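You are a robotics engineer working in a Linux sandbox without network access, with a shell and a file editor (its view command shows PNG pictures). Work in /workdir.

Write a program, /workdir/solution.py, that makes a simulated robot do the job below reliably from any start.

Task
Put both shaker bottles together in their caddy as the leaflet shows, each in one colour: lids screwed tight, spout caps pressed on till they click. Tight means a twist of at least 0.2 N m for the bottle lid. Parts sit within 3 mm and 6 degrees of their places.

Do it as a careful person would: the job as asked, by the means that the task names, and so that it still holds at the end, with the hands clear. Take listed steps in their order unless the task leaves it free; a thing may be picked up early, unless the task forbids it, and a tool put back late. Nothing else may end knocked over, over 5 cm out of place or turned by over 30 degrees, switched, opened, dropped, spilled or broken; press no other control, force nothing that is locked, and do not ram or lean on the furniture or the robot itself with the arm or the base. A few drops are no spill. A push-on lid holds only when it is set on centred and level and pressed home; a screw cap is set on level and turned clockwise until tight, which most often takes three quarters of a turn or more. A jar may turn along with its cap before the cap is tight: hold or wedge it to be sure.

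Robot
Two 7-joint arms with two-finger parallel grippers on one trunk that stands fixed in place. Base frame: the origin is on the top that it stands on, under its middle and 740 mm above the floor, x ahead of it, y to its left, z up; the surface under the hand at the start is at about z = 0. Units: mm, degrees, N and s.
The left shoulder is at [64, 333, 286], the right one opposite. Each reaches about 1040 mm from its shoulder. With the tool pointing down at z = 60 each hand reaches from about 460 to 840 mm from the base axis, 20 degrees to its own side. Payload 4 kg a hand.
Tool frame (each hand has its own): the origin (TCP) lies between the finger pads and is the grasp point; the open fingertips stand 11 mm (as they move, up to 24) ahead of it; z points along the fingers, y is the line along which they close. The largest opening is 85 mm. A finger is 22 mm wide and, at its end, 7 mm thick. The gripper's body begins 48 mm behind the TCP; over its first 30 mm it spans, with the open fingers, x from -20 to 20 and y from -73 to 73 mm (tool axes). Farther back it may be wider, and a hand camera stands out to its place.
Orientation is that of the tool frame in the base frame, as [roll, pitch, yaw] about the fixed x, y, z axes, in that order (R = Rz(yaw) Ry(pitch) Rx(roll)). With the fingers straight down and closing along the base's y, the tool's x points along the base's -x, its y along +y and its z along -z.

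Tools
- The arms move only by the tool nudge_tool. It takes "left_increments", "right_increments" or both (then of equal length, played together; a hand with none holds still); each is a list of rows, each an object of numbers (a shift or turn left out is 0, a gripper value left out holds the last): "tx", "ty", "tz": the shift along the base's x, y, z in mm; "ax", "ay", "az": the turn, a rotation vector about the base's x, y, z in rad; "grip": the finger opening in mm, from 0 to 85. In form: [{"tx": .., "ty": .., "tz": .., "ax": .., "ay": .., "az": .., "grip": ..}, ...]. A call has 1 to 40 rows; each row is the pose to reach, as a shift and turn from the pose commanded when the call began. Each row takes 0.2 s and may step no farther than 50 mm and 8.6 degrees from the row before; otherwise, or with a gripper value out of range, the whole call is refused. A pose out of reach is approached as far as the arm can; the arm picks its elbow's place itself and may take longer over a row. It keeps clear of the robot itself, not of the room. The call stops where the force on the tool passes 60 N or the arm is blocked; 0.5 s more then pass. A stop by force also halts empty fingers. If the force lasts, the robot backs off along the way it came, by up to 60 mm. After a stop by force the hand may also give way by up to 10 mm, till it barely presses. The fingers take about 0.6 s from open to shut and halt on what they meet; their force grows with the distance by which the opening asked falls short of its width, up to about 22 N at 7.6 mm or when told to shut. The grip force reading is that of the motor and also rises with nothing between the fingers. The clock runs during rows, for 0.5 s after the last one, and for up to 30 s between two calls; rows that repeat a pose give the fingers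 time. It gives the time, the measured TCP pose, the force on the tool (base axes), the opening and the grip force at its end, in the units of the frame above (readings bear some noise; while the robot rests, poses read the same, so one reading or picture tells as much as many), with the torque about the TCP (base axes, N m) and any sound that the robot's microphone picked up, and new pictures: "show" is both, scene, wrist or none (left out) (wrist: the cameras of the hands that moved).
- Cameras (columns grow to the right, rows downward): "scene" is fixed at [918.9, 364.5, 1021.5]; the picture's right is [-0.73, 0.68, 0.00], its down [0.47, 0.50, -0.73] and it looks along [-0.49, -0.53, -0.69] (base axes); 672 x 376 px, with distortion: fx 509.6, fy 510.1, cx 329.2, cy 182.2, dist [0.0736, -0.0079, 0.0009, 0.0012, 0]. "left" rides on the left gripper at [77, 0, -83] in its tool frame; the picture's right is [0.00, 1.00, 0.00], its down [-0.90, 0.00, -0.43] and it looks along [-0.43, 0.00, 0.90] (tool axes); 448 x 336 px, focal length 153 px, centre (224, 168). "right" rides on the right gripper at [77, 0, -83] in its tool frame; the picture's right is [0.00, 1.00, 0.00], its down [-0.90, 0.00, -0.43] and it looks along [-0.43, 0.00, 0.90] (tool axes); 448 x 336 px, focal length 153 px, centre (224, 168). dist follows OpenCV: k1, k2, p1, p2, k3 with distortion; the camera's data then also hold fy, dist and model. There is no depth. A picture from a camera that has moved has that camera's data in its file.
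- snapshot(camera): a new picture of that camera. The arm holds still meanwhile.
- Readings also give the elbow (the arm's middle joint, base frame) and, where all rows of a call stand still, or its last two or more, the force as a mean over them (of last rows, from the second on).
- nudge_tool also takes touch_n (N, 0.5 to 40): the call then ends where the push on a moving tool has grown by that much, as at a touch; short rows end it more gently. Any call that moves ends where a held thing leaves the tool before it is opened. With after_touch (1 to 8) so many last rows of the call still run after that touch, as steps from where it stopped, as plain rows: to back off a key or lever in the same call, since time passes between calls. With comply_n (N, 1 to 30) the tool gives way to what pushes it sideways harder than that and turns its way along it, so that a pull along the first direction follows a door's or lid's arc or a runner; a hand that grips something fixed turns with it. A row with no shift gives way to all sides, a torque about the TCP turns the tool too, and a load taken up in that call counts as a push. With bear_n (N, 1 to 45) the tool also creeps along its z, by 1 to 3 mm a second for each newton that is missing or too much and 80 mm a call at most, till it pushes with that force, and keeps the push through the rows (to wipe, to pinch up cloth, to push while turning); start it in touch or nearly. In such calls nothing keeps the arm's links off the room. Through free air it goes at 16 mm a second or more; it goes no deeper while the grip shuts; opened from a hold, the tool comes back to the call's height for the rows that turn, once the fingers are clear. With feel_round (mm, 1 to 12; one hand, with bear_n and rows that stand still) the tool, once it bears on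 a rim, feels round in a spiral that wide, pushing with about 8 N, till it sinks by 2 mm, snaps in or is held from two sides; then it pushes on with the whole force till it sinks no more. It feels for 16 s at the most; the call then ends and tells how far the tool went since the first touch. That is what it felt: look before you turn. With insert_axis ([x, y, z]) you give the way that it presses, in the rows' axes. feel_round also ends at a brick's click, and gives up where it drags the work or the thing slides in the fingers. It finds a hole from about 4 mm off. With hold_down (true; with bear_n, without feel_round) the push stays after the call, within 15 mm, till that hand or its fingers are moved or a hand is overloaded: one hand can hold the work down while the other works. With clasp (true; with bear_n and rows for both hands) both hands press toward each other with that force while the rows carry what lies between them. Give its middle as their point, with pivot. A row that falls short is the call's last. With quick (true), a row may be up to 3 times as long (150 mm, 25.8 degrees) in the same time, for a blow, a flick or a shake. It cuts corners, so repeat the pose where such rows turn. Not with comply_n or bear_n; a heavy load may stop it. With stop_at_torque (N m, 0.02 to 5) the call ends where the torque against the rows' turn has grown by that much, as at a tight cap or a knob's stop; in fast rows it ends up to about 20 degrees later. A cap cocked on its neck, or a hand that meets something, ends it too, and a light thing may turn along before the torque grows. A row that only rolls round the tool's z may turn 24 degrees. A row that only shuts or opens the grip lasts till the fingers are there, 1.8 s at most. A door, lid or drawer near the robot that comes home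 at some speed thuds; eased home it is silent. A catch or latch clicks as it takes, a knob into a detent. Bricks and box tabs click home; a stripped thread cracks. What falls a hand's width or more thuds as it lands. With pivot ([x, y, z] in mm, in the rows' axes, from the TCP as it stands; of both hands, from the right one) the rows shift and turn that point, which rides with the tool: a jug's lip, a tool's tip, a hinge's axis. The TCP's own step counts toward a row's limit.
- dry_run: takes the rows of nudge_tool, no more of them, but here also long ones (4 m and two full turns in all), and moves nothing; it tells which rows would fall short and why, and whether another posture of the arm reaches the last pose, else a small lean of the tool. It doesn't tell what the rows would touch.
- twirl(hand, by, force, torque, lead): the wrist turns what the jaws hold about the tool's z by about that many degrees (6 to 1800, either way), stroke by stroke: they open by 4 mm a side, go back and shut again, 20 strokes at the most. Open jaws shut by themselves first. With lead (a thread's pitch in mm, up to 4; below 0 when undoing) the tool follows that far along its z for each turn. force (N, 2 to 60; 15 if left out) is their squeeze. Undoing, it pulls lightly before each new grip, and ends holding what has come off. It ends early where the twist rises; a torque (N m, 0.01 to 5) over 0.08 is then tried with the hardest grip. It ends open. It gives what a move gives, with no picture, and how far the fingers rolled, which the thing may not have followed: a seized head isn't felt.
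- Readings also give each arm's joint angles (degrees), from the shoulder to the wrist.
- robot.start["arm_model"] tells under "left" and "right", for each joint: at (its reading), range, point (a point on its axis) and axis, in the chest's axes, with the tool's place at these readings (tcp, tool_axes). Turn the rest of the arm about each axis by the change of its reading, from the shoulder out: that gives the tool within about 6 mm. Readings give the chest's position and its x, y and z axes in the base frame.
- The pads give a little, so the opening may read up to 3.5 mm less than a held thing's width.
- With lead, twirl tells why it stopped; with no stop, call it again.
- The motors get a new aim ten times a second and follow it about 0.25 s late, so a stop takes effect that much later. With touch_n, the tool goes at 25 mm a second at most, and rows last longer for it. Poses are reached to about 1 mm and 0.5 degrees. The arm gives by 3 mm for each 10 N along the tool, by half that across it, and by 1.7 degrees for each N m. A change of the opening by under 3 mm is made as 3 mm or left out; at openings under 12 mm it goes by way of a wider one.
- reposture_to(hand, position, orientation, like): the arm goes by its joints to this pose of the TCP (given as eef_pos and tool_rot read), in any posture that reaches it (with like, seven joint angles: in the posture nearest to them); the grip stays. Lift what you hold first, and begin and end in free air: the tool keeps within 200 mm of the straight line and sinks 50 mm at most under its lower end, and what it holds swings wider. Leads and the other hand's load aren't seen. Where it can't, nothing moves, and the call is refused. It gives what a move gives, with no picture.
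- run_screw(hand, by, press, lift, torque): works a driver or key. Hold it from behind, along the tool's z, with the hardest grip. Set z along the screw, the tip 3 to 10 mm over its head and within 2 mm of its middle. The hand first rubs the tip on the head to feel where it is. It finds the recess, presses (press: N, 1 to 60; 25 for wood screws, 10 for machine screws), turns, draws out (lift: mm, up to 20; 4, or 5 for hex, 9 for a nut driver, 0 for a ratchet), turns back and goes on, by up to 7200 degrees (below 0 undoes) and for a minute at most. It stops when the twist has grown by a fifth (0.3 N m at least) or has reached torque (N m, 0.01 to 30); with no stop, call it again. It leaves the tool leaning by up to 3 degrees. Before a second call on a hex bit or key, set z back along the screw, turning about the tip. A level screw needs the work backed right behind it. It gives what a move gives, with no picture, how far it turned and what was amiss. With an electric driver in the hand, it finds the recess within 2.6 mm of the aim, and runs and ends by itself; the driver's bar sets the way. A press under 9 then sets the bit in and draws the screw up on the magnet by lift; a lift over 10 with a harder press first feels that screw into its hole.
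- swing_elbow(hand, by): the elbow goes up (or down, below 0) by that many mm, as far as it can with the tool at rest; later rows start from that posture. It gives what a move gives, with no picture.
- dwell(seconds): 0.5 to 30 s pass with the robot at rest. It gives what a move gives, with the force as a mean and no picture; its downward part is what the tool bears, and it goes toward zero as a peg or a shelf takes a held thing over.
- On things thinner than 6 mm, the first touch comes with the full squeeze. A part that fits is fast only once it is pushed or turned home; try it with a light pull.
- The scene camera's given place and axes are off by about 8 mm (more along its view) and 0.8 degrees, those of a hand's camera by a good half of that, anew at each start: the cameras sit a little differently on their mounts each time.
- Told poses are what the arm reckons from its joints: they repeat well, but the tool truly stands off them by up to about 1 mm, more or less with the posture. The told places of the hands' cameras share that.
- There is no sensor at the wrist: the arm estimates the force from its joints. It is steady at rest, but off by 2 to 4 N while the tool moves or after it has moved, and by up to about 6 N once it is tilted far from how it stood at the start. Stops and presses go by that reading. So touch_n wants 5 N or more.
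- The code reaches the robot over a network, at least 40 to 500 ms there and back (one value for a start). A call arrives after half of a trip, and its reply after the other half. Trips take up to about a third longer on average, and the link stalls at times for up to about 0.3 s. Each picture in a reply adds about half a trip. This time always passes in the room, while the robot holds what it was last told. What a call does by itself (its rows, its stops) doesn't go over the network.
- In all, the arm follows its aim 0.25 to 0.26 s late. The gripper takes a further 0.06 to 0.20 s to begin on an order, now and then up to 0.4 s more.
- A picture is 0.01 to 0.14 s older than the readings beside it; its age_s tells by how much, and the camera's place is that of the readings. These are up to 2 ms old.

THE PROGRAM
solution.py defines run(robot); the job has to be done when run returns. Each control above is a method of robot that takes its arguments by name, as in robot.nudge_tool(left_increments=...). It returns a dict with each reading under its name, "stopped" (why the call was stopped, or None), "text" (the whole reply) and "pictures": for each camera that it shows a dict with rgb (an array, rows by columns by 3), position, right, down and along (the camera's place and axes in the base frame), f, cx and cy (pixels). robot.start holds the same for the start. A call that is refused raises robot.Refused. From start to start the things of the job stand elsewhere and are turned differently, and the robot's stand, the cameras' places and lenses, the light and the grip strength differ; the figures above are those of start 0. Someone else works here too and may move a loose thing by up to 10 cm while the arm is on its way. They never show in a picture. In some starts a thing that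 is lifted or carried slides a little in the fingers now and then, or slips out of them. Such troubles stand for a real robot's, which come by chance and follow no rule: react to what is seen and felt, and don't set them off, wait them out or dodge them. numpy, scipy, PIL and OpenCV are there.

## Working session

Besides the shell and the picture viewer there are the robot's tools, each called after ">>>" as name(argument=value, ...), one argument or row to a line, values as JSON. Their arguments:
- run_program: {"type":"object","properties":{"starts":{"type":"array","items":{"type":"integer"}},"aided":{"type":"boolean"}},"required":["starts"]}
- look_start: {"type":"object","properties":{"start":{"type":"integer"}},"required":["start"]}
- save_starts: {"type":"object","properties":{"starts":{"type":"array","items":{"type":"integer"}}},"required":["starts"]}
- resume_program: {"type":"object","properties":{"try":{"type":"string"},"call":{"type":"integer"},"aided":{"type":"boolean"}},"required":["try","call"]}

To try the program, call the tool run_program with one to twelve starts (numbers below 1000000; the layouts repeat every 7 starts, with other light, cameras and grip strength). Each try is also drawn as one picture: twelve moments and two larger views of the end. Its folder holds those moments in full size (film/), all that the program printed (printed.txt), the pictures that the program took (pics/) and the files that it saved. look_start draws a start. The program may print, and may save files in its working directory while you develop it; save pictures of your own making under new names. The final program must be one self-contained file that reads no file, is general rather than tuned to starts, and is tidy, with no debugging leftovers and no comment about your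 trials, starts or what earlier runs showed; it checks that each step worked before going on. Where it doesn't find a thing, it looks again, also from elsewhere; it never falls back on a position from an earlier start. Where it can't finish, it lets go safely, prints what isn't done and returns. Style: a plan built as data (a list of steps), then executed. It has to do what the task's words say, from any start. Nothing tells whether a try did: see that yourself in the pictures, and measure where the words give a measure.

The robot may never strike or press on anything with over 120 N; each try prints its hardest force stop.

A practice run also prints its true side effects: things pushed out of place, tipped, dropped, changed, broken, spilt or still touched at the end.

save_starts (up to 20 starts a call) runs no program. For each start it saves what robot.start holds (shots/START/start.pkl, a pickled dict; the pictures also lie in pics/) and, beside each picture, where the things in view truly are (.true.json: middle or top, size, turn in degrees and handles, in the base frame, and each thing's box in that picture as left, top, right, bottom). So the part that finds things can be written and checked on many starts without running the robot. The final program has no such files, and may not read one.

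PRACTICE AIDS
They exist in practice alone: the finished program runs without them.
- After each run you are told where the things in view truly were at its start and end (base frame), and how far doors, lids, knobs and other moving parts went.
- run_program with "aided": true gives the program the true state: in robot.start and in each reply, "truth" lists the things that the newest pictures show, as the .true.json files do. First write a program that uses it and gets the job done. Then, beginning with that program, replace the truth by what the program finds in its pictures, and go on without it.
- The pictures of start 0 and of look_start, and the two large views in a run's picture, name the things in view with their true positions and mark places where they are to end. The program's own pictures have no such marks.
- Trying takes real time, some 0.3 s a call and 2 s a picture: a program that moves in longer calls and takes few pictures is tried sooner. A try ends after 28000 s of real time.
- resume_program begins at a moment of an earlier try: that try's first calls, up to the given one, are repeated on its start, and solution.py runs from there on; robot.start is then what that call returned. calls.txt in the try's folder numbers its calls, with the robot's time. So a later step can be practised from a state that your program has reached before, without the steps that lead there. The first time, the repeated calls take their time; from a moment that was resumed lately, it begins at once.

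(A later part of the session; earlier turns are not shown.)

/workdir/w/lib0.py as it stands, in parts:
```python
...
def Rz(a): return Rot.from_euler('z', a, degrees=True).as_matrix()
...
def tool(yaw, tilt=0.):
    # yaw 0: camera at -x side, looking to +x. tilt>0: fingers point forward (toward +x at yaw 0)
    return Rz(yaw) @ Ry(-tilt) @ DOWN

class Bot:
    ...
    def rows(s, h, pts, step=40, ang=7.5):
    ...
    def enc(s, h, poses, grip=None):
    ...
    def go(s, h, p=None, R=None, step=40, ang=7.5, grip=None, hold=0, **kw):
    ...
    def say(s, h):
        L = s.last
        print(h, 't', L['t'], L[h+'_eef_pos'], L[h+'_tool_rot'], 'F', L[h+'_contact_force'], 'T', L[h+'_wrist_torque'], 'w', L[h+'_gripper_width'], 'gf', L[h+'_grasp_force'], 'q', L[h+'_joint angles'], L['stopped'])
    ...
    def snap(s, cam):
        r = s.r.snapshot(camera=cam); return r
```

>>> run_program(
  starts=[0],
  aided=true,
)

```text
start 0: the program ran to its end; ended at 45 s after 33 calls; force stops 0; side effects: none; picture: runs/004_start0/film.png
truly, at the start (base frame, mm): bottle caddy middle [205.0, -308.0, 17.0], turned 98.0 degrees; shaker bottle middle [180.0, -595.0, 62.0], turned 90.0 degrees; mixing ball middle [290.0, -595.0, 18.0], turned 90.0 degrees; strainer grid middle [240.0, -57.0, 17.0], turned 87.0 degrees; shaker bottle middle [180.0, -685.0, 52.0], turned 90.0 degrees; mixing ball middle [290.0, -685.0, 18.0], turned 90.0 degrees; strainer grid middle [244.0, 33.0, 17.0], turned 87.0 degrees; bottle lid middle [159.0, 37.0, 22.0], turned 87.0 degrees; spout cap middle [319.0, 30.0, 12.0], turned 87.0 degrees; bottle lid middle [155.0, -53.0, 22.0], turned 87.0 degrees; spout cap middle [315.0, -60.0, 12.0], turned 87.0 degrees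; bottle tray middle [230.0, -640.0, 8.0], turned 90.0 degrees; napkin middle [49.0, -957.0, 18.0], its own corners [[85.0, -911.0, 1.0], [134.0, -979.0, 15.0], [20.0, -1058.0, 1.0], [-67.0, -847.0, 1.0]], 32% lying open; bottle lid tray middle [232.0, -12.0, 8.0], turned 87.0 degrees
truly, at the end (base frame, mm): bottle caddy middle [205.0, -308.0, 17.0], turned 98.0 degrees; shaker bottle middle [180.0, -595.0, 62.0], turned 90.0 degrees; mixing ball middle [290.0, -595.0, 18.0], turned 90.0 degrees; strainer grid middle [240.0, -57.0, 17.0], turned 87.0 degrees; shaker bottle middle [180.0, -685.0, 52.0], turned 90.0 degrees; mixing ball middle [290.0, -685.0, 18.0], turned 90.0 degrees; strainer grid middle [244.0, 33.0, 17.0], turned 87.0 degrees; bottle lid middle [159.0, 37.0, 22.0], turned 87.0 degrees; spout cap middle [319.0, 30.0, 12.0], turned 87.0 degrees; bottle lid middle [155.0, -53.0, 22.0], turned 87.0 degrees; spout cap middle [315.0, -60.0, 12.0], turned 87.0 degrees; bottle lid tray middle [232.0, -12.0, 8.0], turned 87.0 degrees; bottle tray middle [230.0, -640.0, 8.0], turned 90.0 degrees; shaker leaflet middle [-107.0, -367.0, 133.0], turned 89.0 degrees
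 !! left stopped None err 86.2
left t 12.3 [323.3, 0.6, 278.0] [-175.8, 7.8, 69.5] F [0.7, 1.3, 0.6] T [-0.2, -0.19, 0.03] w 85.1 gf 0.1 q [11.5, 75.2, -126.7, 90.6, 67.0, 117.1, 175.5] None
  !! left stopped None err 60.7
left t 13.2 [323.4, 0.5, 278.0] [-175.8, 7.7, 69.5] F [0.5, 1.4, 0.6] T [-0.21, -0.22, 0.03] w 85.1 gf 0.1 q [11.5, 75.2, -126.6, 90.6, 67.0, 117.1, 175.5] None
left t 14.8 [379.9, 101.1, 300.3] [179.9, 0.1, 90.1] F [0.7, 0.9, 1.1] T [-0.06, -0.04, -0.06] w 85.1 gf 0.0 q [-7.2, 61.2, -115.2, 92.2, 58.1, 110.7, 172.5] None
right t 18.0 [331.0, -700.3, 300.6] [179.8, -0.3, -89.9] F [-0.4, -0.1, 0.0] T [0.06, -0.05, -0.06] w 85.1 gf 0.0 q [-50.7, 21.0, 4.5, 81.6, -1.3, 77.4, -34.6] None
right t 21.4 [380.1, -640.1, 300.0] [179.8, 0.0, 0.1] F [-0.3, -0.5, -0.1] T [0.03, -0.23, 0.01] w 85.1 gf 0.0 q [-55.2, 20.3, -16.0, 83.7, 5.8, 76.6, 39.0] None
right t 24.1 [185.7, -640.4, 264.4] [179.3, 70.1, -0.4] F [2.2, -1.5, 1.1] T [0.04, -0.21, -0.13] w 85.1 gf 0.1 q [-39.1, 44.2, -4.1, 89.8, 37.6, 109.1, 24.9] None
right t 25.5 [185.7, -639.8, 163.7] [179.3, 70.2, -0.4] F [1.5, -1.2, 1.8] T [0.25, -0.08, -0.21] w 85.1 gf 0.0 q [-39.3, 54.9, -4.4, 91.3, 36.6, 99.7, 17.2] None
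right t 27.1 [157.4, -594.6, 164.8] [179.6, 55.2, -0.2] F [1.7, -1.5, 0.3] T [0.27, 0.15, -0.25] w 85.1 gf 0.0 q [-42.7, 40.7, -8.4, 107.3, 32.9, 85.0, 14.5] None
right t 29.6 [148.8, -684.7, 146.0] [179.8, 55.1, 0.1] F [1.6, -0.7, 0.3] T [0.16, 0.07, -0.12] w 85.1 gf 0.2 q [-48.9, 46.7, -4.5, 96.8, 38.7, 84.7, 23.4] None
right t 32.5 [305.1, -641.2, 113.9] [-179.4, 69.9, 0.6] F [2.0, -0.3, 2.4] T [0.15, -0.16, 0.01] w 85.1 gf 0.0 q [-32.0, 69.0, -3.8, 64.7, 32.4, 111.6, 21.1] None
right t 35.6 [305.7, -639.7, 314.0] [179.8, 70.1, -0.1] F [2.5, -0.3, 0.4] T [-0.11, -0.05, -0.17] w 85.1 gf 0.1 q [-11.3, 56.9, 44.5, 62.7, 18.7, 117.5, 58.2] None
right t 39.0 [192.6, -331.3, 197.0] [179.9, 30.0, 0.0] F [0.5, -0.4, 0.4] T [-0.04, -0.03, 0.01] w 85.1 gf 0.0 q [35.7, 12.2, 42.5, 128.6, -4.1, 72.2, 10.7] None
right t 40.3 [192.1, -330.5, 96.8] [179.8, 30.3, 0.0] F [0.8, -0.2, 1.9] T [0.04, -0.05, 0.1] w 85.1 gf 0.1 q [27.9, 30.0, 37.5, 135.8, -15.7, 51.5, 23.8] None
right t 42.0 [182.5, -270.9, 97.2] [179.6, 30.0, 0.1] F [1.0, -2.3, -0.9] T [0.36, 0.19, -0.24] w 85.1 gf 0.0 q [37.5, 28.6, 33.3, 136.4, -21.0, 52.2, 14.6] None
right t 44.7 [269.8, -310.1, 105.1] [179.7, 60.1, -0.2] F [1.9, -1.2, 0.3] T [0.29, 0.07, -0.05] w 85.1 gf 0.0 q [21.5, 56.3, 30.3, 100.9, -14.8, 90.3, 20.1] None
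```

```bash
cd /workdir; ls runs/004_start0; cat > w/mont.py <<'E'
import sys, pickle, numpy as np
from PIL import Image
out=sys.argv[1]; sc=float(sys.argv[2]); cols=int(sys.argv[3]); rot=int(sys.argv[4]); fs=sys.argv[5:]
ims=[]
for f in fs:
    im=Image.fromarray(pickle.load(open(f,'rb'))[0]['rgb']) if f.endswith('pkl') else Image.open(f).convert('RGB')
    im=im.rotate(rot); ims.append(im.resize((int(im.width*sc),int(im.height*sc)),Image.LANCZOS))
w=max(i.width for i in ims); h=max(i.height for i in ims)
W=Image.new('RGB',(w*cols,h*((len(ims)+cols-1)//cols)))
for i,im in enumerate(ims): W.paste(im,((i%cols)*w,(i//cols)*h))
W.save(out)
E
cd runs/004_start0; python3 ../../w/mont.py ../../w/a.png 2 2 180 bot0.pkl bot1.pkl bot2.pkl bot3.pkl cad0.pkl cad2.pkl
```

```text
bot0.pkl
bot1.pkl
bot2.pkl
bot3.pkl
cad0.pkl
cad1.pkl
cad2.pkl
calls.txt
film
film.png
lid0.pkl
lid1.pkl
lid2.pkl
lid3.pkl
pics
printed.txt
solution.py
```

View /workdir/w/a.png

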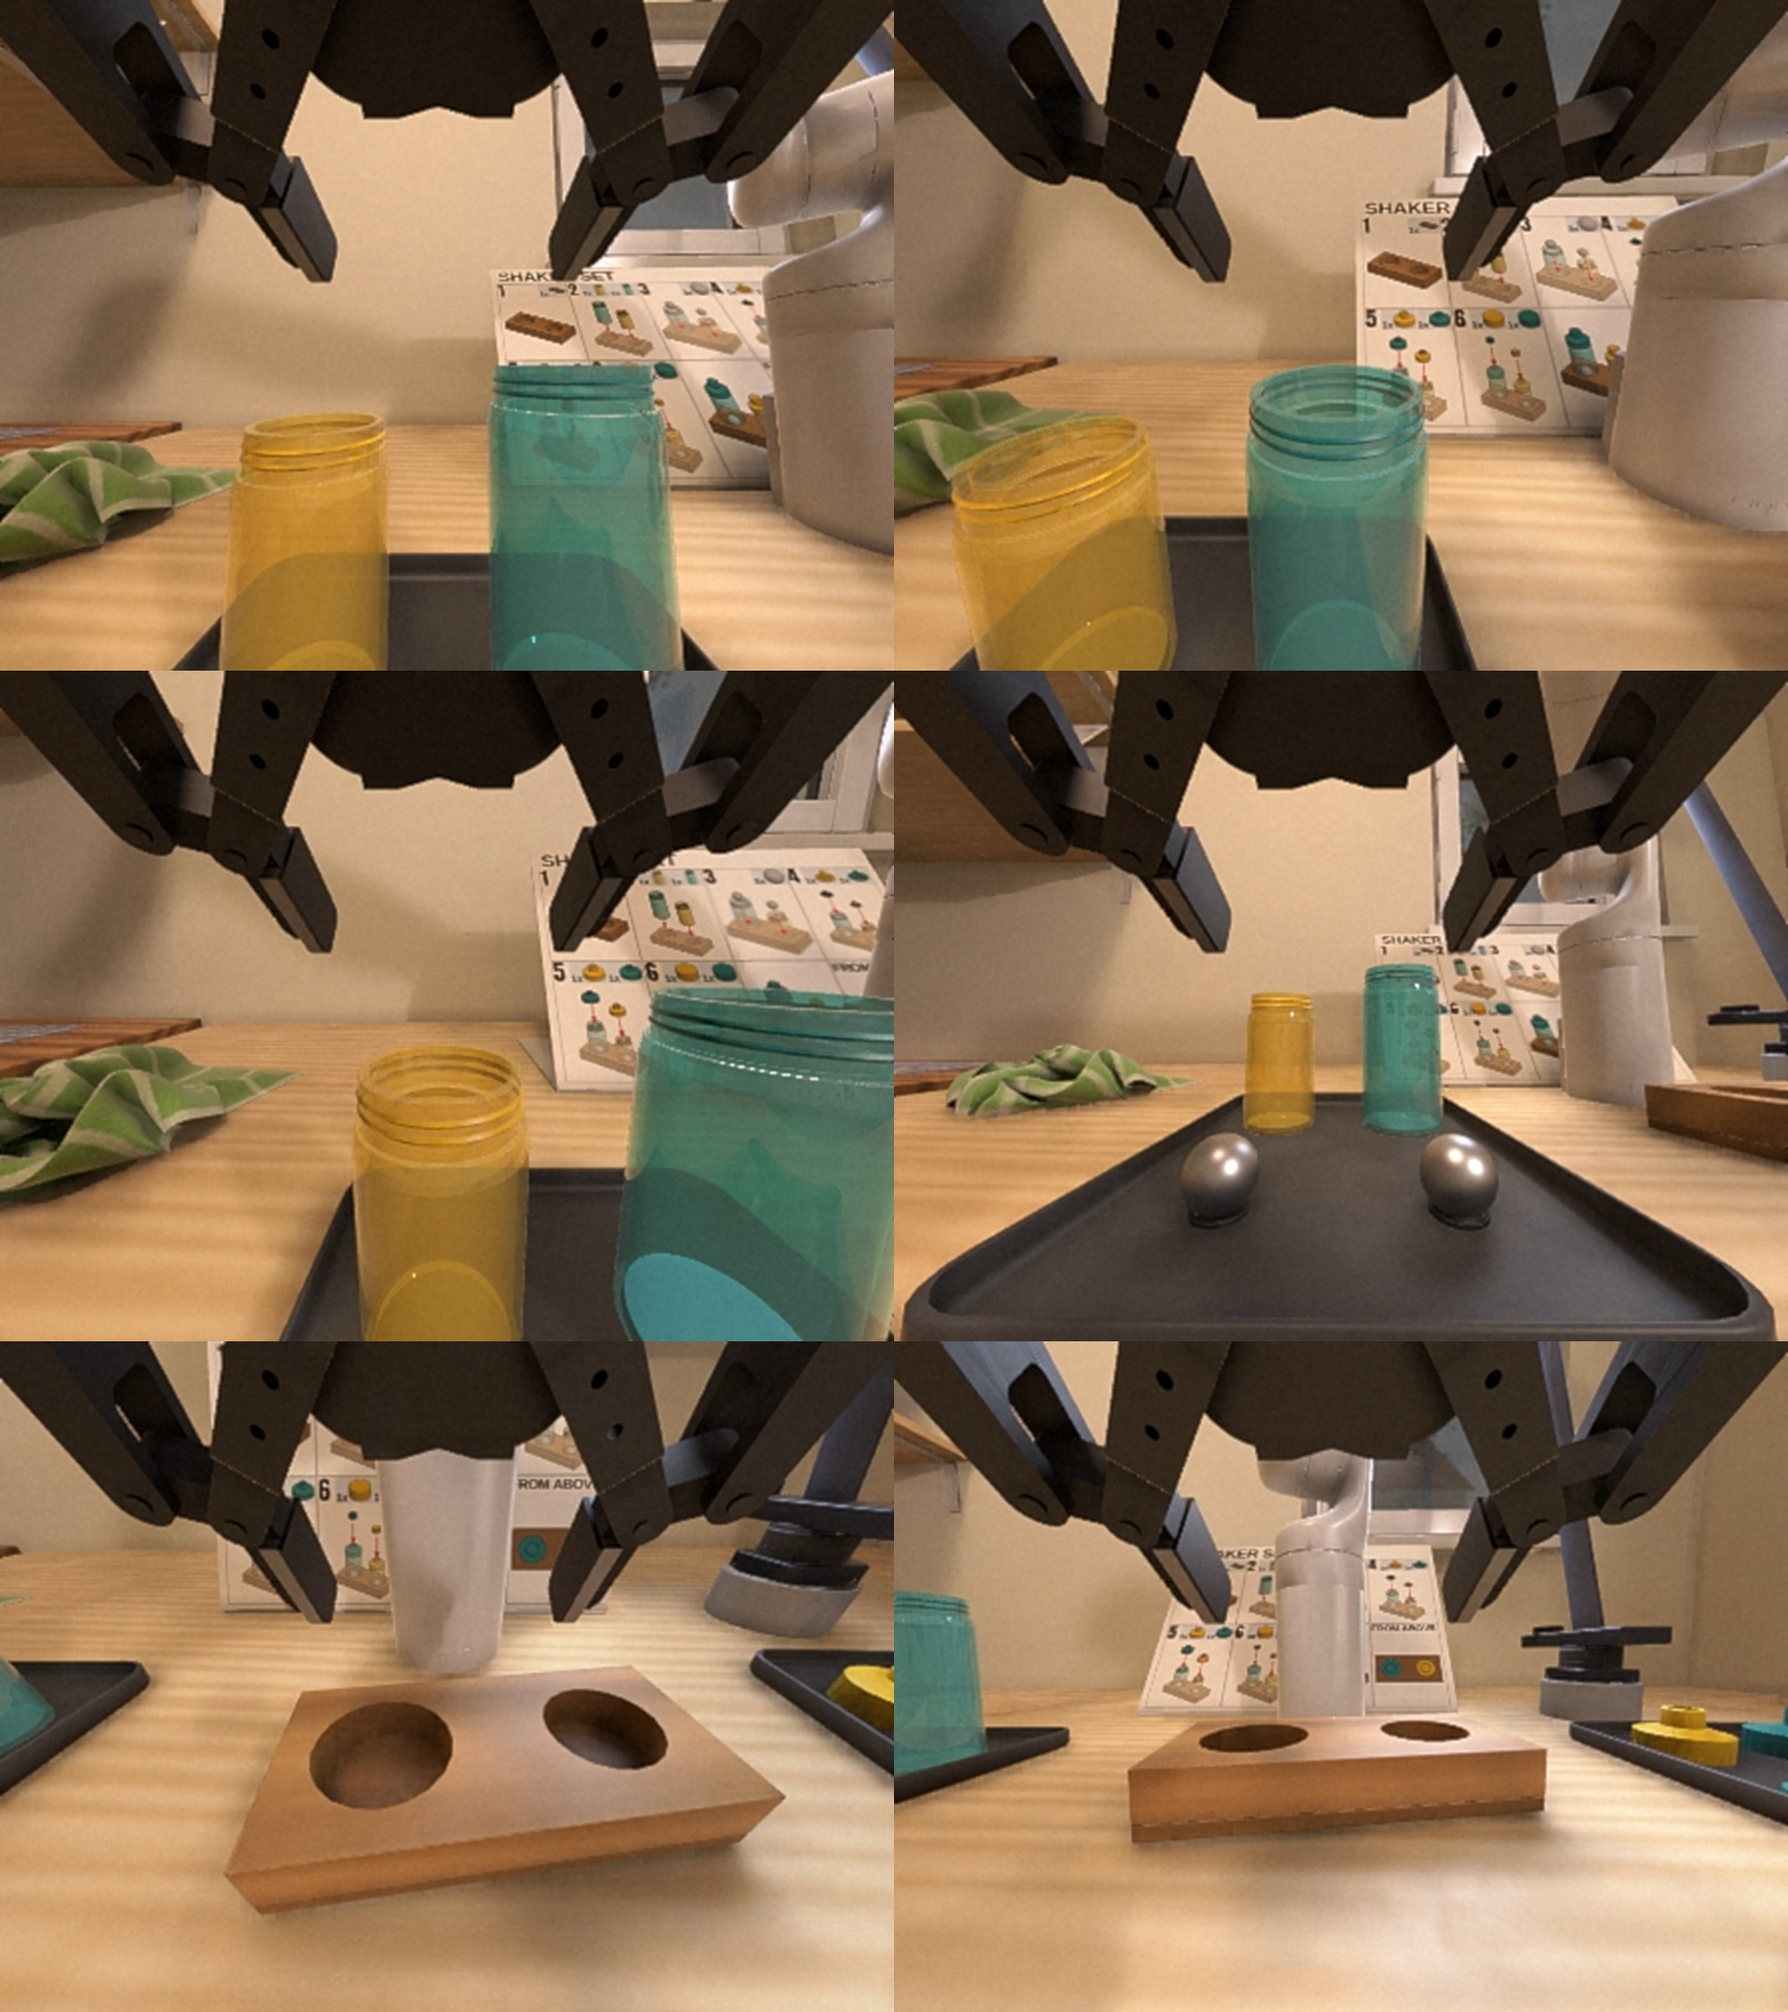

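```bash
cd /workdir; cat > w/geo.py <<'E'
import pickle, numpy as np, cv2
from scipy.optimize import least_squares
from scipy.spatial.transform import Rotation as Rot
np.set_printoptions(precision=2, suppress=True, linewidth=160)
def load(f):
    P,pose,tr=pickle.load(open(f,'rb')); return P,pose
def proj(P,X):
    d=np.asarray(X,float)-P['position']; z=d@P['along']
    return np.stack([P['cx']+P['f']*(d@P['right'])/z, P['cy']+P['f']*(d@P['down'])/z],-1)
def ray(P,u,v): return P['along']+P['right']*(u-P['cx'])/P['f']+P['down']*(v-P['cy'])/P['f']
def onz(P,u,v,z):
    r=ray(P,u,v); return P['position']+r*(z-P['position'][2])/r[2]
def warp(P,o,ex,ey,w,h,s):
    a,b=np.meshgrid(np.arange(-w/2,w/2,s),np.arange(-h/2,h/2,s))
    X=np.array(o)+a[...,None]*np.array(ex)+b[...,None]*np.array(ey)
    uv=proj(P,X).astype(np.float32)-0.5
    im=cv2.remap(P['rgb'],uv[...,0],uv[...,1],cv2.INTER_CUBIC)
    im=np.ascontiguousarray(im)
    for k in range(0,int(w)+1,10):
        x=int((k-(w/2)%10+ (w/2)%10)/s); cv2.line(im,(x,0),(x,8),(255,255,255),1)
    return im
E
cat > w/t.py <<'E'
from geo import *
from PIL import Image
# caddy corners in the 2x rotated montage -> pixel
def px(x,y,ox,oy): return 448-(x-ox)/2, 336-(y-oy)/2
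P,pose=load('../runs/004_start0/cad0.pkl')
pts=[(302,1696),(636,1668),(787,1801),(226,1878)]
for x,y in pts: print(onz(P,*px(x,y,0,1344),34))
c,s=np.cos(np.radians(98)),np.sin(np.radians(98))
for a,b in [(-95,45),(95,45),(95,-45),(-95,-45)]: print(205+a*c-b*s,-308+a*s+b*c)
uv=np.array([px(x,y,0,1344) for x,y in pts]+[px(262,1917,0,1344),px(742,1845,0,1344)])
X=np.array([[205+a*c-b*s,-308+a*s+b*c,z] for a,b,z in [(-95,45,34),(95,45,34),(95,-45,34),(-95,-45,34),(-95,-45,0),(95,-45,0)]])
def adj(P,x):
    Q=dict(P); R=Rot.from_rotvec(x[3:]).as_matrix(); Q['position']=P['position']+x[:3]
    for k in ['right','down','along']: Q[k]=R@P[k]
    return Q
r=least_squares(lambda x:(proj(adj(P,x),X)-uv).ravel(),np.zeros(6)); print(r.x[:3],np.degrees(r.x[3:]),r.fun)
Q=adj(P,r.x)
im=warp(Q,[205,-308,34],[c,s,0],[s,-c,0],200,100,0.125)
for k in range(-100,101,10):
    cv2.line(im,(int((k+100)*8),0),(int((k+100)*8),799),(255,255,255) if k else (0,0,255),1)
for k in range(-50,51,10):
    cv2.line(im,(0,int((k+50)*8)),(1599,int((k+50)*8)),(255,255,255) if k else (0,0,255),1)
out=[im]
Rt=pose[1]; dp=Rt.T@r.x[:3]; dw=Rt.T@r.x[3:]; print('tool frame',dp,np.degrees(dw))
P,pose=load('../runs/004_start0/bot0.pkl'); Q=adj(P,np.r_[pose[1]@dp,pose[1]@dw])
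ims=[]
for y in (-685,-595):
    d=np.array([180,y,0])-Q['position']; d[2]=0; d/=np.linalg.norm(d)
    im=warp(Q,[180,y,90],[d[1],-d[0],0],[0,0,-1],100,100,0.125)
    for k in range(-50,51,10):
        cv2.line(im,(0,int((k+50)*8)),(799,int((k+50)*8)),(255,255,255) if k else (0,0,255),1)
        cv2.line(im,(int((k+50)*8),0),(int((k+50)*8),799),(255,255,255) if k else (0,0,255),1)
    ims.append(im)
print(Q['position'])
out.append(np.hstack(ims))
Image.fromarray(np.vstack(out)).save('a.png')
E
cd w; python3 t.py
```

```text
[ 174.88 -406.64   34.  ]
[ 148.5  -221.18   34.  ]
[ 236.03 -212.57   34.  ]
[ 260.48 -394.62   34.  ]
173.65938149783557 -408.33825607365213
147.21649231542312 -220.18732301275372
236.34061850216443 -207.66174392634787
262.7835076845769 -395.8126769872463
[2.63 5.17 3.86] [-1.02 -0.52  0.95] [-0.54  0.4   1.32  0.98 -1.09  0.6   0.88  0.73 -1.58 -0.96  1.38 -1.62]
tool frame [ 0.32 -5.15 -4.68] [-1.36  0.52 -0.3 ]
[ 294.69 -633.52  120.86]
```

View /workdir/w/a.png

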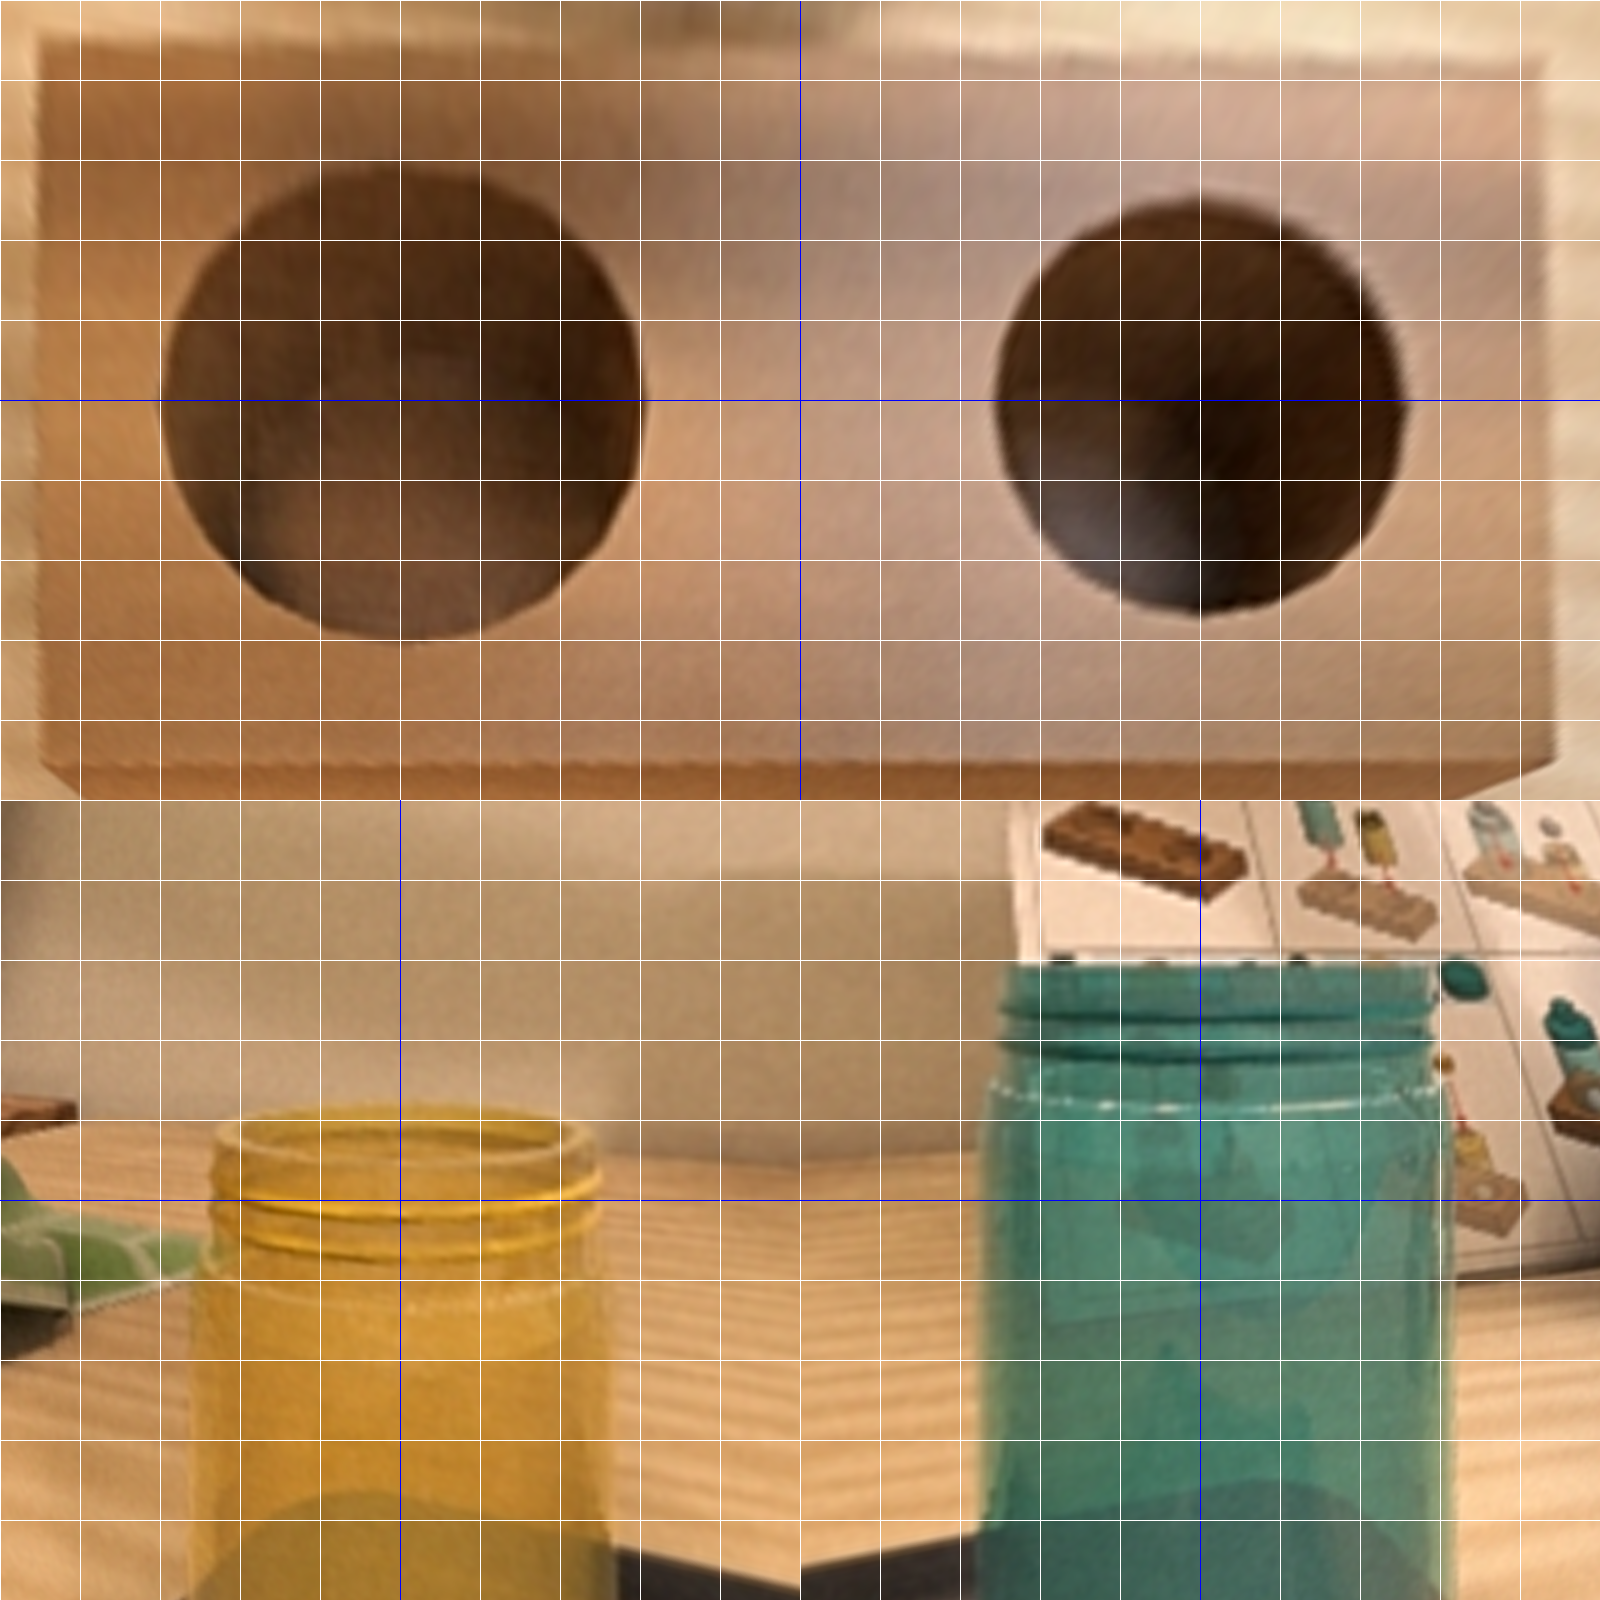

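```bash
cd /workdir; cat > w/lib1.py <<'E'
BASE = {'left': np.array([60., 330.]), 'right': np.array([60., -330.])}
def wrap(a): return (a+180) % 360-180
def azim(h, p): d = np.array(p[:2])-BASE[h]; return np.degrees(np.arctan2(d[1], d[0]))
def yaw_tilt(R):
    y = R[:, 1]; yaw = np.degrees(np.arctan2(-y[0], y[1]))
    z = Rz(-yaw) @ R[:, 2]
    return yaw, np.degrees(np.arctan2(z[0], -z[2]))
def nat(h, p, roll=0, tilt=0): return tool(azim(h, p)+180+roll, tilt)
def path(b, h, p1, R1, z):
    p0, R0 = b.cmd[h]; p1 = np.array(p1, float)
    (y0, t0), (y1, t1) = yaw_tilt(R0), yaw_tilt(R1)
    a0, a1 = azim(h, p0), azim(h, p1)
    r0, r1 = np.linalg.norm(p0[:2]-BASE[h]), np.linalg.norm(p1[:2]-BASE[h])
    w0, w1 = wrap(y0-a0-180), wrap(y1-a1-180)
    z0, z1 = max(z, p0[2]), max(z, p1[2])
    pts = [(np.r_[p0[:2], z0], R0)]
    n = int(np.ceil(max(abs(a1-a0)*max(r0, r1)/57/38, abs(a1+w1-a0-w0)/6.5, abs(t1-t0)/5, abs(r1-r0)/35, 1)))
    for s in np.arange(1, n+1)/n:
        a = a0+(a1-a0)*s; r = r0+(r1-r0)*s
        pts.append((np.r_[BASE[h]+r*np.array([np.cos(np.radians(a)), np.sin(np.radians(a))]), z0+(z1-z0)*s], tool(a+180+w0+(w1-w0)*s, t0+(t1-t0)*s)))
    pts.append((p1, R1))
    return pts
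def travel(b, h, p1, R1, z=250, grip=None, **kw):
    poses = b.rows(h, path(b, h, p1, R1, z), 48, 8.4); poses.append(poses[-1])
    while poses:
        ch, poses = poses[:40], poses[40:]
        k = dict(kw)
        if poses: k.pop('show', None)
        b.last = b.r.nudge_tool(**{h+'_increments': b.enc(h, ch, grip)}, **k)
        b.cmd[h] = ch[-1]
        e = np.linalg.norm(b.pose(h)[0]-ch[-1][0])
        if b.last['stopped'] or e > 5:
            print('  !!', h, 'stopped', b.last['stopped'], 'err', round(e, 1)); b.cmd[h] = b.pose(h); break
    b.say(h)
def sn(b, h, name):
    r = b.snap(h); pickle.dump((r['pictures'][h], b.pose(h) if h != 'scene' else None, r.get('truth')), open(name+'.pkl', 'wb')); return r
def extra(b):
    print('   >>', [l for l in b.last['text'].split('\n') if not l.startswith(('left_', 'right_', 'chest', 't:'))], {k: v for k, v in b.last.items() if not k.startswith(('left_', 'right_', 'chest', 'text', 'truth', 'pictures', 't'))})
def grip(b, h, w):
    b.go(h, grip=w, hold=2)
def tru(r, names):
    for t in r['truth'] if isinstance(r['truth'], list) else r['truth']['things']:
        if any(n in t['name'] for n in names): print('   T', {k: v for k, v in t.items() if k != 'box'})
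E
cat > w/e3.py <<'E'
def run(robot):
    b = Bot(robot)
    print(robot.start['truth'])
    R_ = 'right'; L_ = 'left'
    travel(b, L_, [330, 60, 300], nat(L_, [330, 60]))
    # side views of the lid tray with the left camera
    def cam_at(c, yaw, tilt):
        R = tool(yaw, tilt)
        return np.array(c, float) - R @ np.array([77, 0, -83.]), R
    for i, (c, yaw, tilt) in enumerate([([400, 10, 45], 180, 70), ([400, -57, 45], 180, 70), ([320, -10, 60], 180, 70), ([235, -10, 60], 180, 70)]):
        p, R = cam_at(c, yaw, tilt)
        if i == 0: travel(b, L_, p+[0, 0, 200], R)
        b.go(L_, p, R); sn(b, L_, 'lid%d' % i)
    b.go(L_, p+[100, 0, 0], R)
    travel(b, L_, [330, 60, 300], nat(L_, [330, 60]))
    wells = {'y': [198.0, -258.5], 't': [212.0, -357.5]}
    for c, src, top in (('y', [180, -685], 100), ('t', [180, -595], 120)):
        zg = top-24
        travel(b, R_, src+[zg+60], nat(R_, src, 0, 22), grip=85)
        b.go(R_, src+[zg], step=20); grip(b, R_, 0)
        b.go(R_, src+[zg+150]); sn(b, R_, 'held_'+c)
        w = wells[c]
        travel(b, R_, w+[zg+40], nat(R_, w, 0, 22), z=zg+150); sn(b, R_, 'over_'+c)
        b.go(R_, w+[zg-5], step=5, touch_n=8); extra(b)
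        grip(b, R_, 75)
        b.go(R_, w+[zg+100]); r = sn(b, R_, 'in_'+c); tru(r, ['bottle'])
    for c, src, top in (('y', [290, -685], 104), ('t', [290, -595], 124)):
        travel(b, R_, src+[80], nat(R_, src, 0, 0), grip=50)
        b.go(R_, src+[28], step=20); grip(b, R_, 0)
        b.go(R_, src+[200]); sn(b, R_, 'ball_'+c)
        w = wells[c]
        travel(b, R_, w+[top+25], nat(R_, w, 0, 15), z=200); sn(b, R_, 'bover_'+c)
        grip(b, R_, 40); extra(b)
        b.go(R_, w+[200]); r = sn(b, R_, 'bin_'+c); tru(r, ['ball'])
    travel(b, R_, [200, -650, 250], nat(R_, [200, -650]))
E
cat w/lib0.py w/kin0.py w/lib1.py w/e3.py > solution.py
```

```text
(no output)
```

>>> run_program(
  starts=[0],
  aided=true,
)

```text
start 0: the program ran to its end; ended at 105 s after 55 calls; force stops 0; side effects: none; picture: runs/005_start0/film.png
truly, at the start (base frame, mm): bottle caddy middle [205.0, -308.0, 17.0], turned 98.0 degrees; shaker bottle middle [180.0, -595.0, 62.0], turned 90.0 degrees; mixing ball middle [290.0, -595.0, 18.0], turned 90.0 degrees; strainer grid middle [240.0, -57.0, 17.0], turned 87.0 degrees; shaker bottle middle [180.0, -685.0, 52.0], turned 90.0 degrees; mixing ball middle [290.0, -685.0, 18.0], turned 90.0 degrees; strainer grid middle [244.0, 33.0, 17.0], turned 87.0 degrees; bottle lid middle [159.0, 37.0, 22.0], turned 87.0 degrees; spout cap middle [319.0, 30.0, 12.0], turned 87.0 degrees; bottle lid middle [155.0, -53.0, 22.0], turned 87.0 degrees; spout cap middle [315.0, -60.0, 12.0], turned 87.0 degrees; bottle tray middle [230.0, -640.0, 8.0], turned 90.0 degrees; napkin middle [49.0, -957.0, 18.0], its own corners [[85.0, -911.0, 1.0], [134.0, -979.0, 15.0], [20.0, -1058.0, 1.0], [-67.0, -847.0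, 1.0]], 32% lying open; bottle lid tray middle [232.0, -12.0, 8.0], turned 87.0 degrees
truly, at the end (base frame, mm): bottle caddy middle [205.0, -308.0, 17.0], turned 98.0 degrees; shaker bottle middle [212.0, -358.0, 68.0], turned 147.0 degrees; strainer grid middle [240.0, -57.0, 17.0], turned 87.0 degrees; shaker bottle middle [319.0, -643.0, 52.0], turned 42.0 degrees; mixing ball middle [328.0, -645.0, 23.0], turned -145.0 degrees; strainer grid middle [244.0, 33.0, 17.0], turned 87.0 degrees; bottle lid middle [159.0, 37.0, 22.0], turned 87.0 degrees; spout cap middle [319.0, 30.0, 12.0], turned 87.0 degrees; bottle lid middle [155.0, -53.0, 22.0], turned 87.0 degrees; spout cap middle [315.0, -60.0, 12.0], turned 87.0 degrees; bottle tray middle [230.0, -640.0, 8.0], turned 90.0 degrees; bottle lid tray middle [232.0, -12.0, 8.0], turned 87.0 degrees; napkin middle [49.0, -957.0, 18.0], its own corners [[85.0, -911.0, 1.0], [134.0, -979.0, 15.0], [20.0, -1058.0, 1.0], [-67.0, -847.0, 1.0]], 32% lying open; shaker leaflet middle [-107.0, -367.0, 133.0], turned 89.0 degrees
0.02] w 41.6 gf 0.0 q [-7.7, 14.2, -40.5, 138.4, 10.7, 45.8, -13.9] None
   >> ["right joints allow a turn about the tool's z of: [180.0, -290.0]", 'heard: thud'] {'stopped': None, "right joints allow a turn about the tool's z of": [180.0, -290.0], 'heard': 'thud'}
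right t 83.4 [198.4, -258.2, 201.0] [-179.9, 14.3, 27.6] F [1.0, -1.0, -2.5] T [0.13, 0.25, 0.01] w 41.6 gf 0.1 q [-15.1, 0.5, -41.6, 130.6, 0.5, 63.4, 0.8] None
   T {'name': 'mixing ball', 'centre': [290.0, -595.0, 18.0], 'size': [28.0, 28.0, 28.0], 'yaw': 90.0, 'tilt': 0, 'foot_top_z': [4.0, 32.0]}
   T {'name': 'mixing ball', 'centre': [207.0, -259.0, 102.0], 'size': [28.0, 28.0, 28.0], 'yaw': -160.0, 'tilt': 89, 'foot_top_z': [83.0, 121.0]}
right t 89.1 [289.9, -594.8, 80.1] [-179.9, -0.3, -49.0] F [1.3, 0.5, 0.6] T [-0.02, 0.15, -0.11] w 50.4 gf 0.1 q [-52.0, 27.1, -3.6, 122.6, 3.1, 30.1, -2.9] None
right t 90.4 [290.0, -594.8, 28.0] [-179.9, -0.2, -49.0] F [0.5, 0.8, 0.5] T [-0.23, 0.07, 0.02] w 50.4 gf 0.0 q [-51.0, 34.8, -2.3, 124.6, 3.7, 20.5, -3.4] None
right t 92.2 [290.2, -594.5, 28.0] [-179.9, -0.2, -49.1] F [0.4, 1.2, 1.0] T [-0.01, 0.05, 0.12] w 27.6 gf 21.9 q [-51.0, 34.8, -2.3, 124.7, 3.7, 20.3, -3.4] None
right t 94.1 [290.1, -594.1, 200.4] [180.0, -0.3, -49.0] F [0.4, 0.7, -0.1] T [-0.2, 0.25, 0.05] w 27.6 gf 22.5 q [-52.1, 13.2, -3.5, 113.0, 1.0, 53.5, -1.0] None
right t 97.5 [212.5, -357.2, 149.0] [180.0, 14.7, -10.1] F [0.6, 0.0, 0.8] T [0.03, 0.02, 0.1] w 27.6 gf 21.4 q [-29.0, 7.8, -20.5, 136.9, 3.0, 50.5, -4.0] None
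right t 99.6 [212.5, -357.2, 149.5] [180.0, 14.7, -10.1] F [-0.1, 0.4, 1.9] T [-0.11, 0.05, 0.06] w 40.5 gf 0.0 q [-29.0, 7.7, -20.5, 136.9, 3.0, 50.6, -3.9] None
   >> ["right joints allow a turn about the tool's z of: [170.0, -290.0]", 'heard: thud'] {'stopped': None, "right joints allow a turn about the tool's z of": [170.0, -290.0], 'heard': 'thud'}
right t 100.8 [212.7, -356.8, 200.8] [180.0, 14.5, -10.1] F [2.0, 0.2, -0.6] T [-0.06, 0.45, 0.17] w 40.1 gf 0.1 q [-30.3, -0.1, -19.8, 131.1, 0.1, 63.5, 0.3] None
   T {'name': 'mixing ball', 'centre': [211.0, -356.0, 29.0], 'size': [28.0, 28.0, 28.0], 'yaw': 132.0, 'tilt': 19, 'foot_top_z': [9.0, 49.0]}
   T {'name': 'mixing ball', 'centre': [328.0, -645.0, 23.0], 'size': [28.0, 28.0, 28.0], 'yaw': -145.0, 'tilt': 119, 'foot_top_z': [-1.0, 47.0]}
right t 104.8 [200.0, -650.0, 250.1] [180.0, -0.2, -66.6] F [1.4, 1.3, -0.4] T [-0.24, 0.36, -0.07] w 40.1 gf 0.1 q [-63.0, 9.1, 4.2, 107.6, -0.7, 63.1, 0.8] None
```

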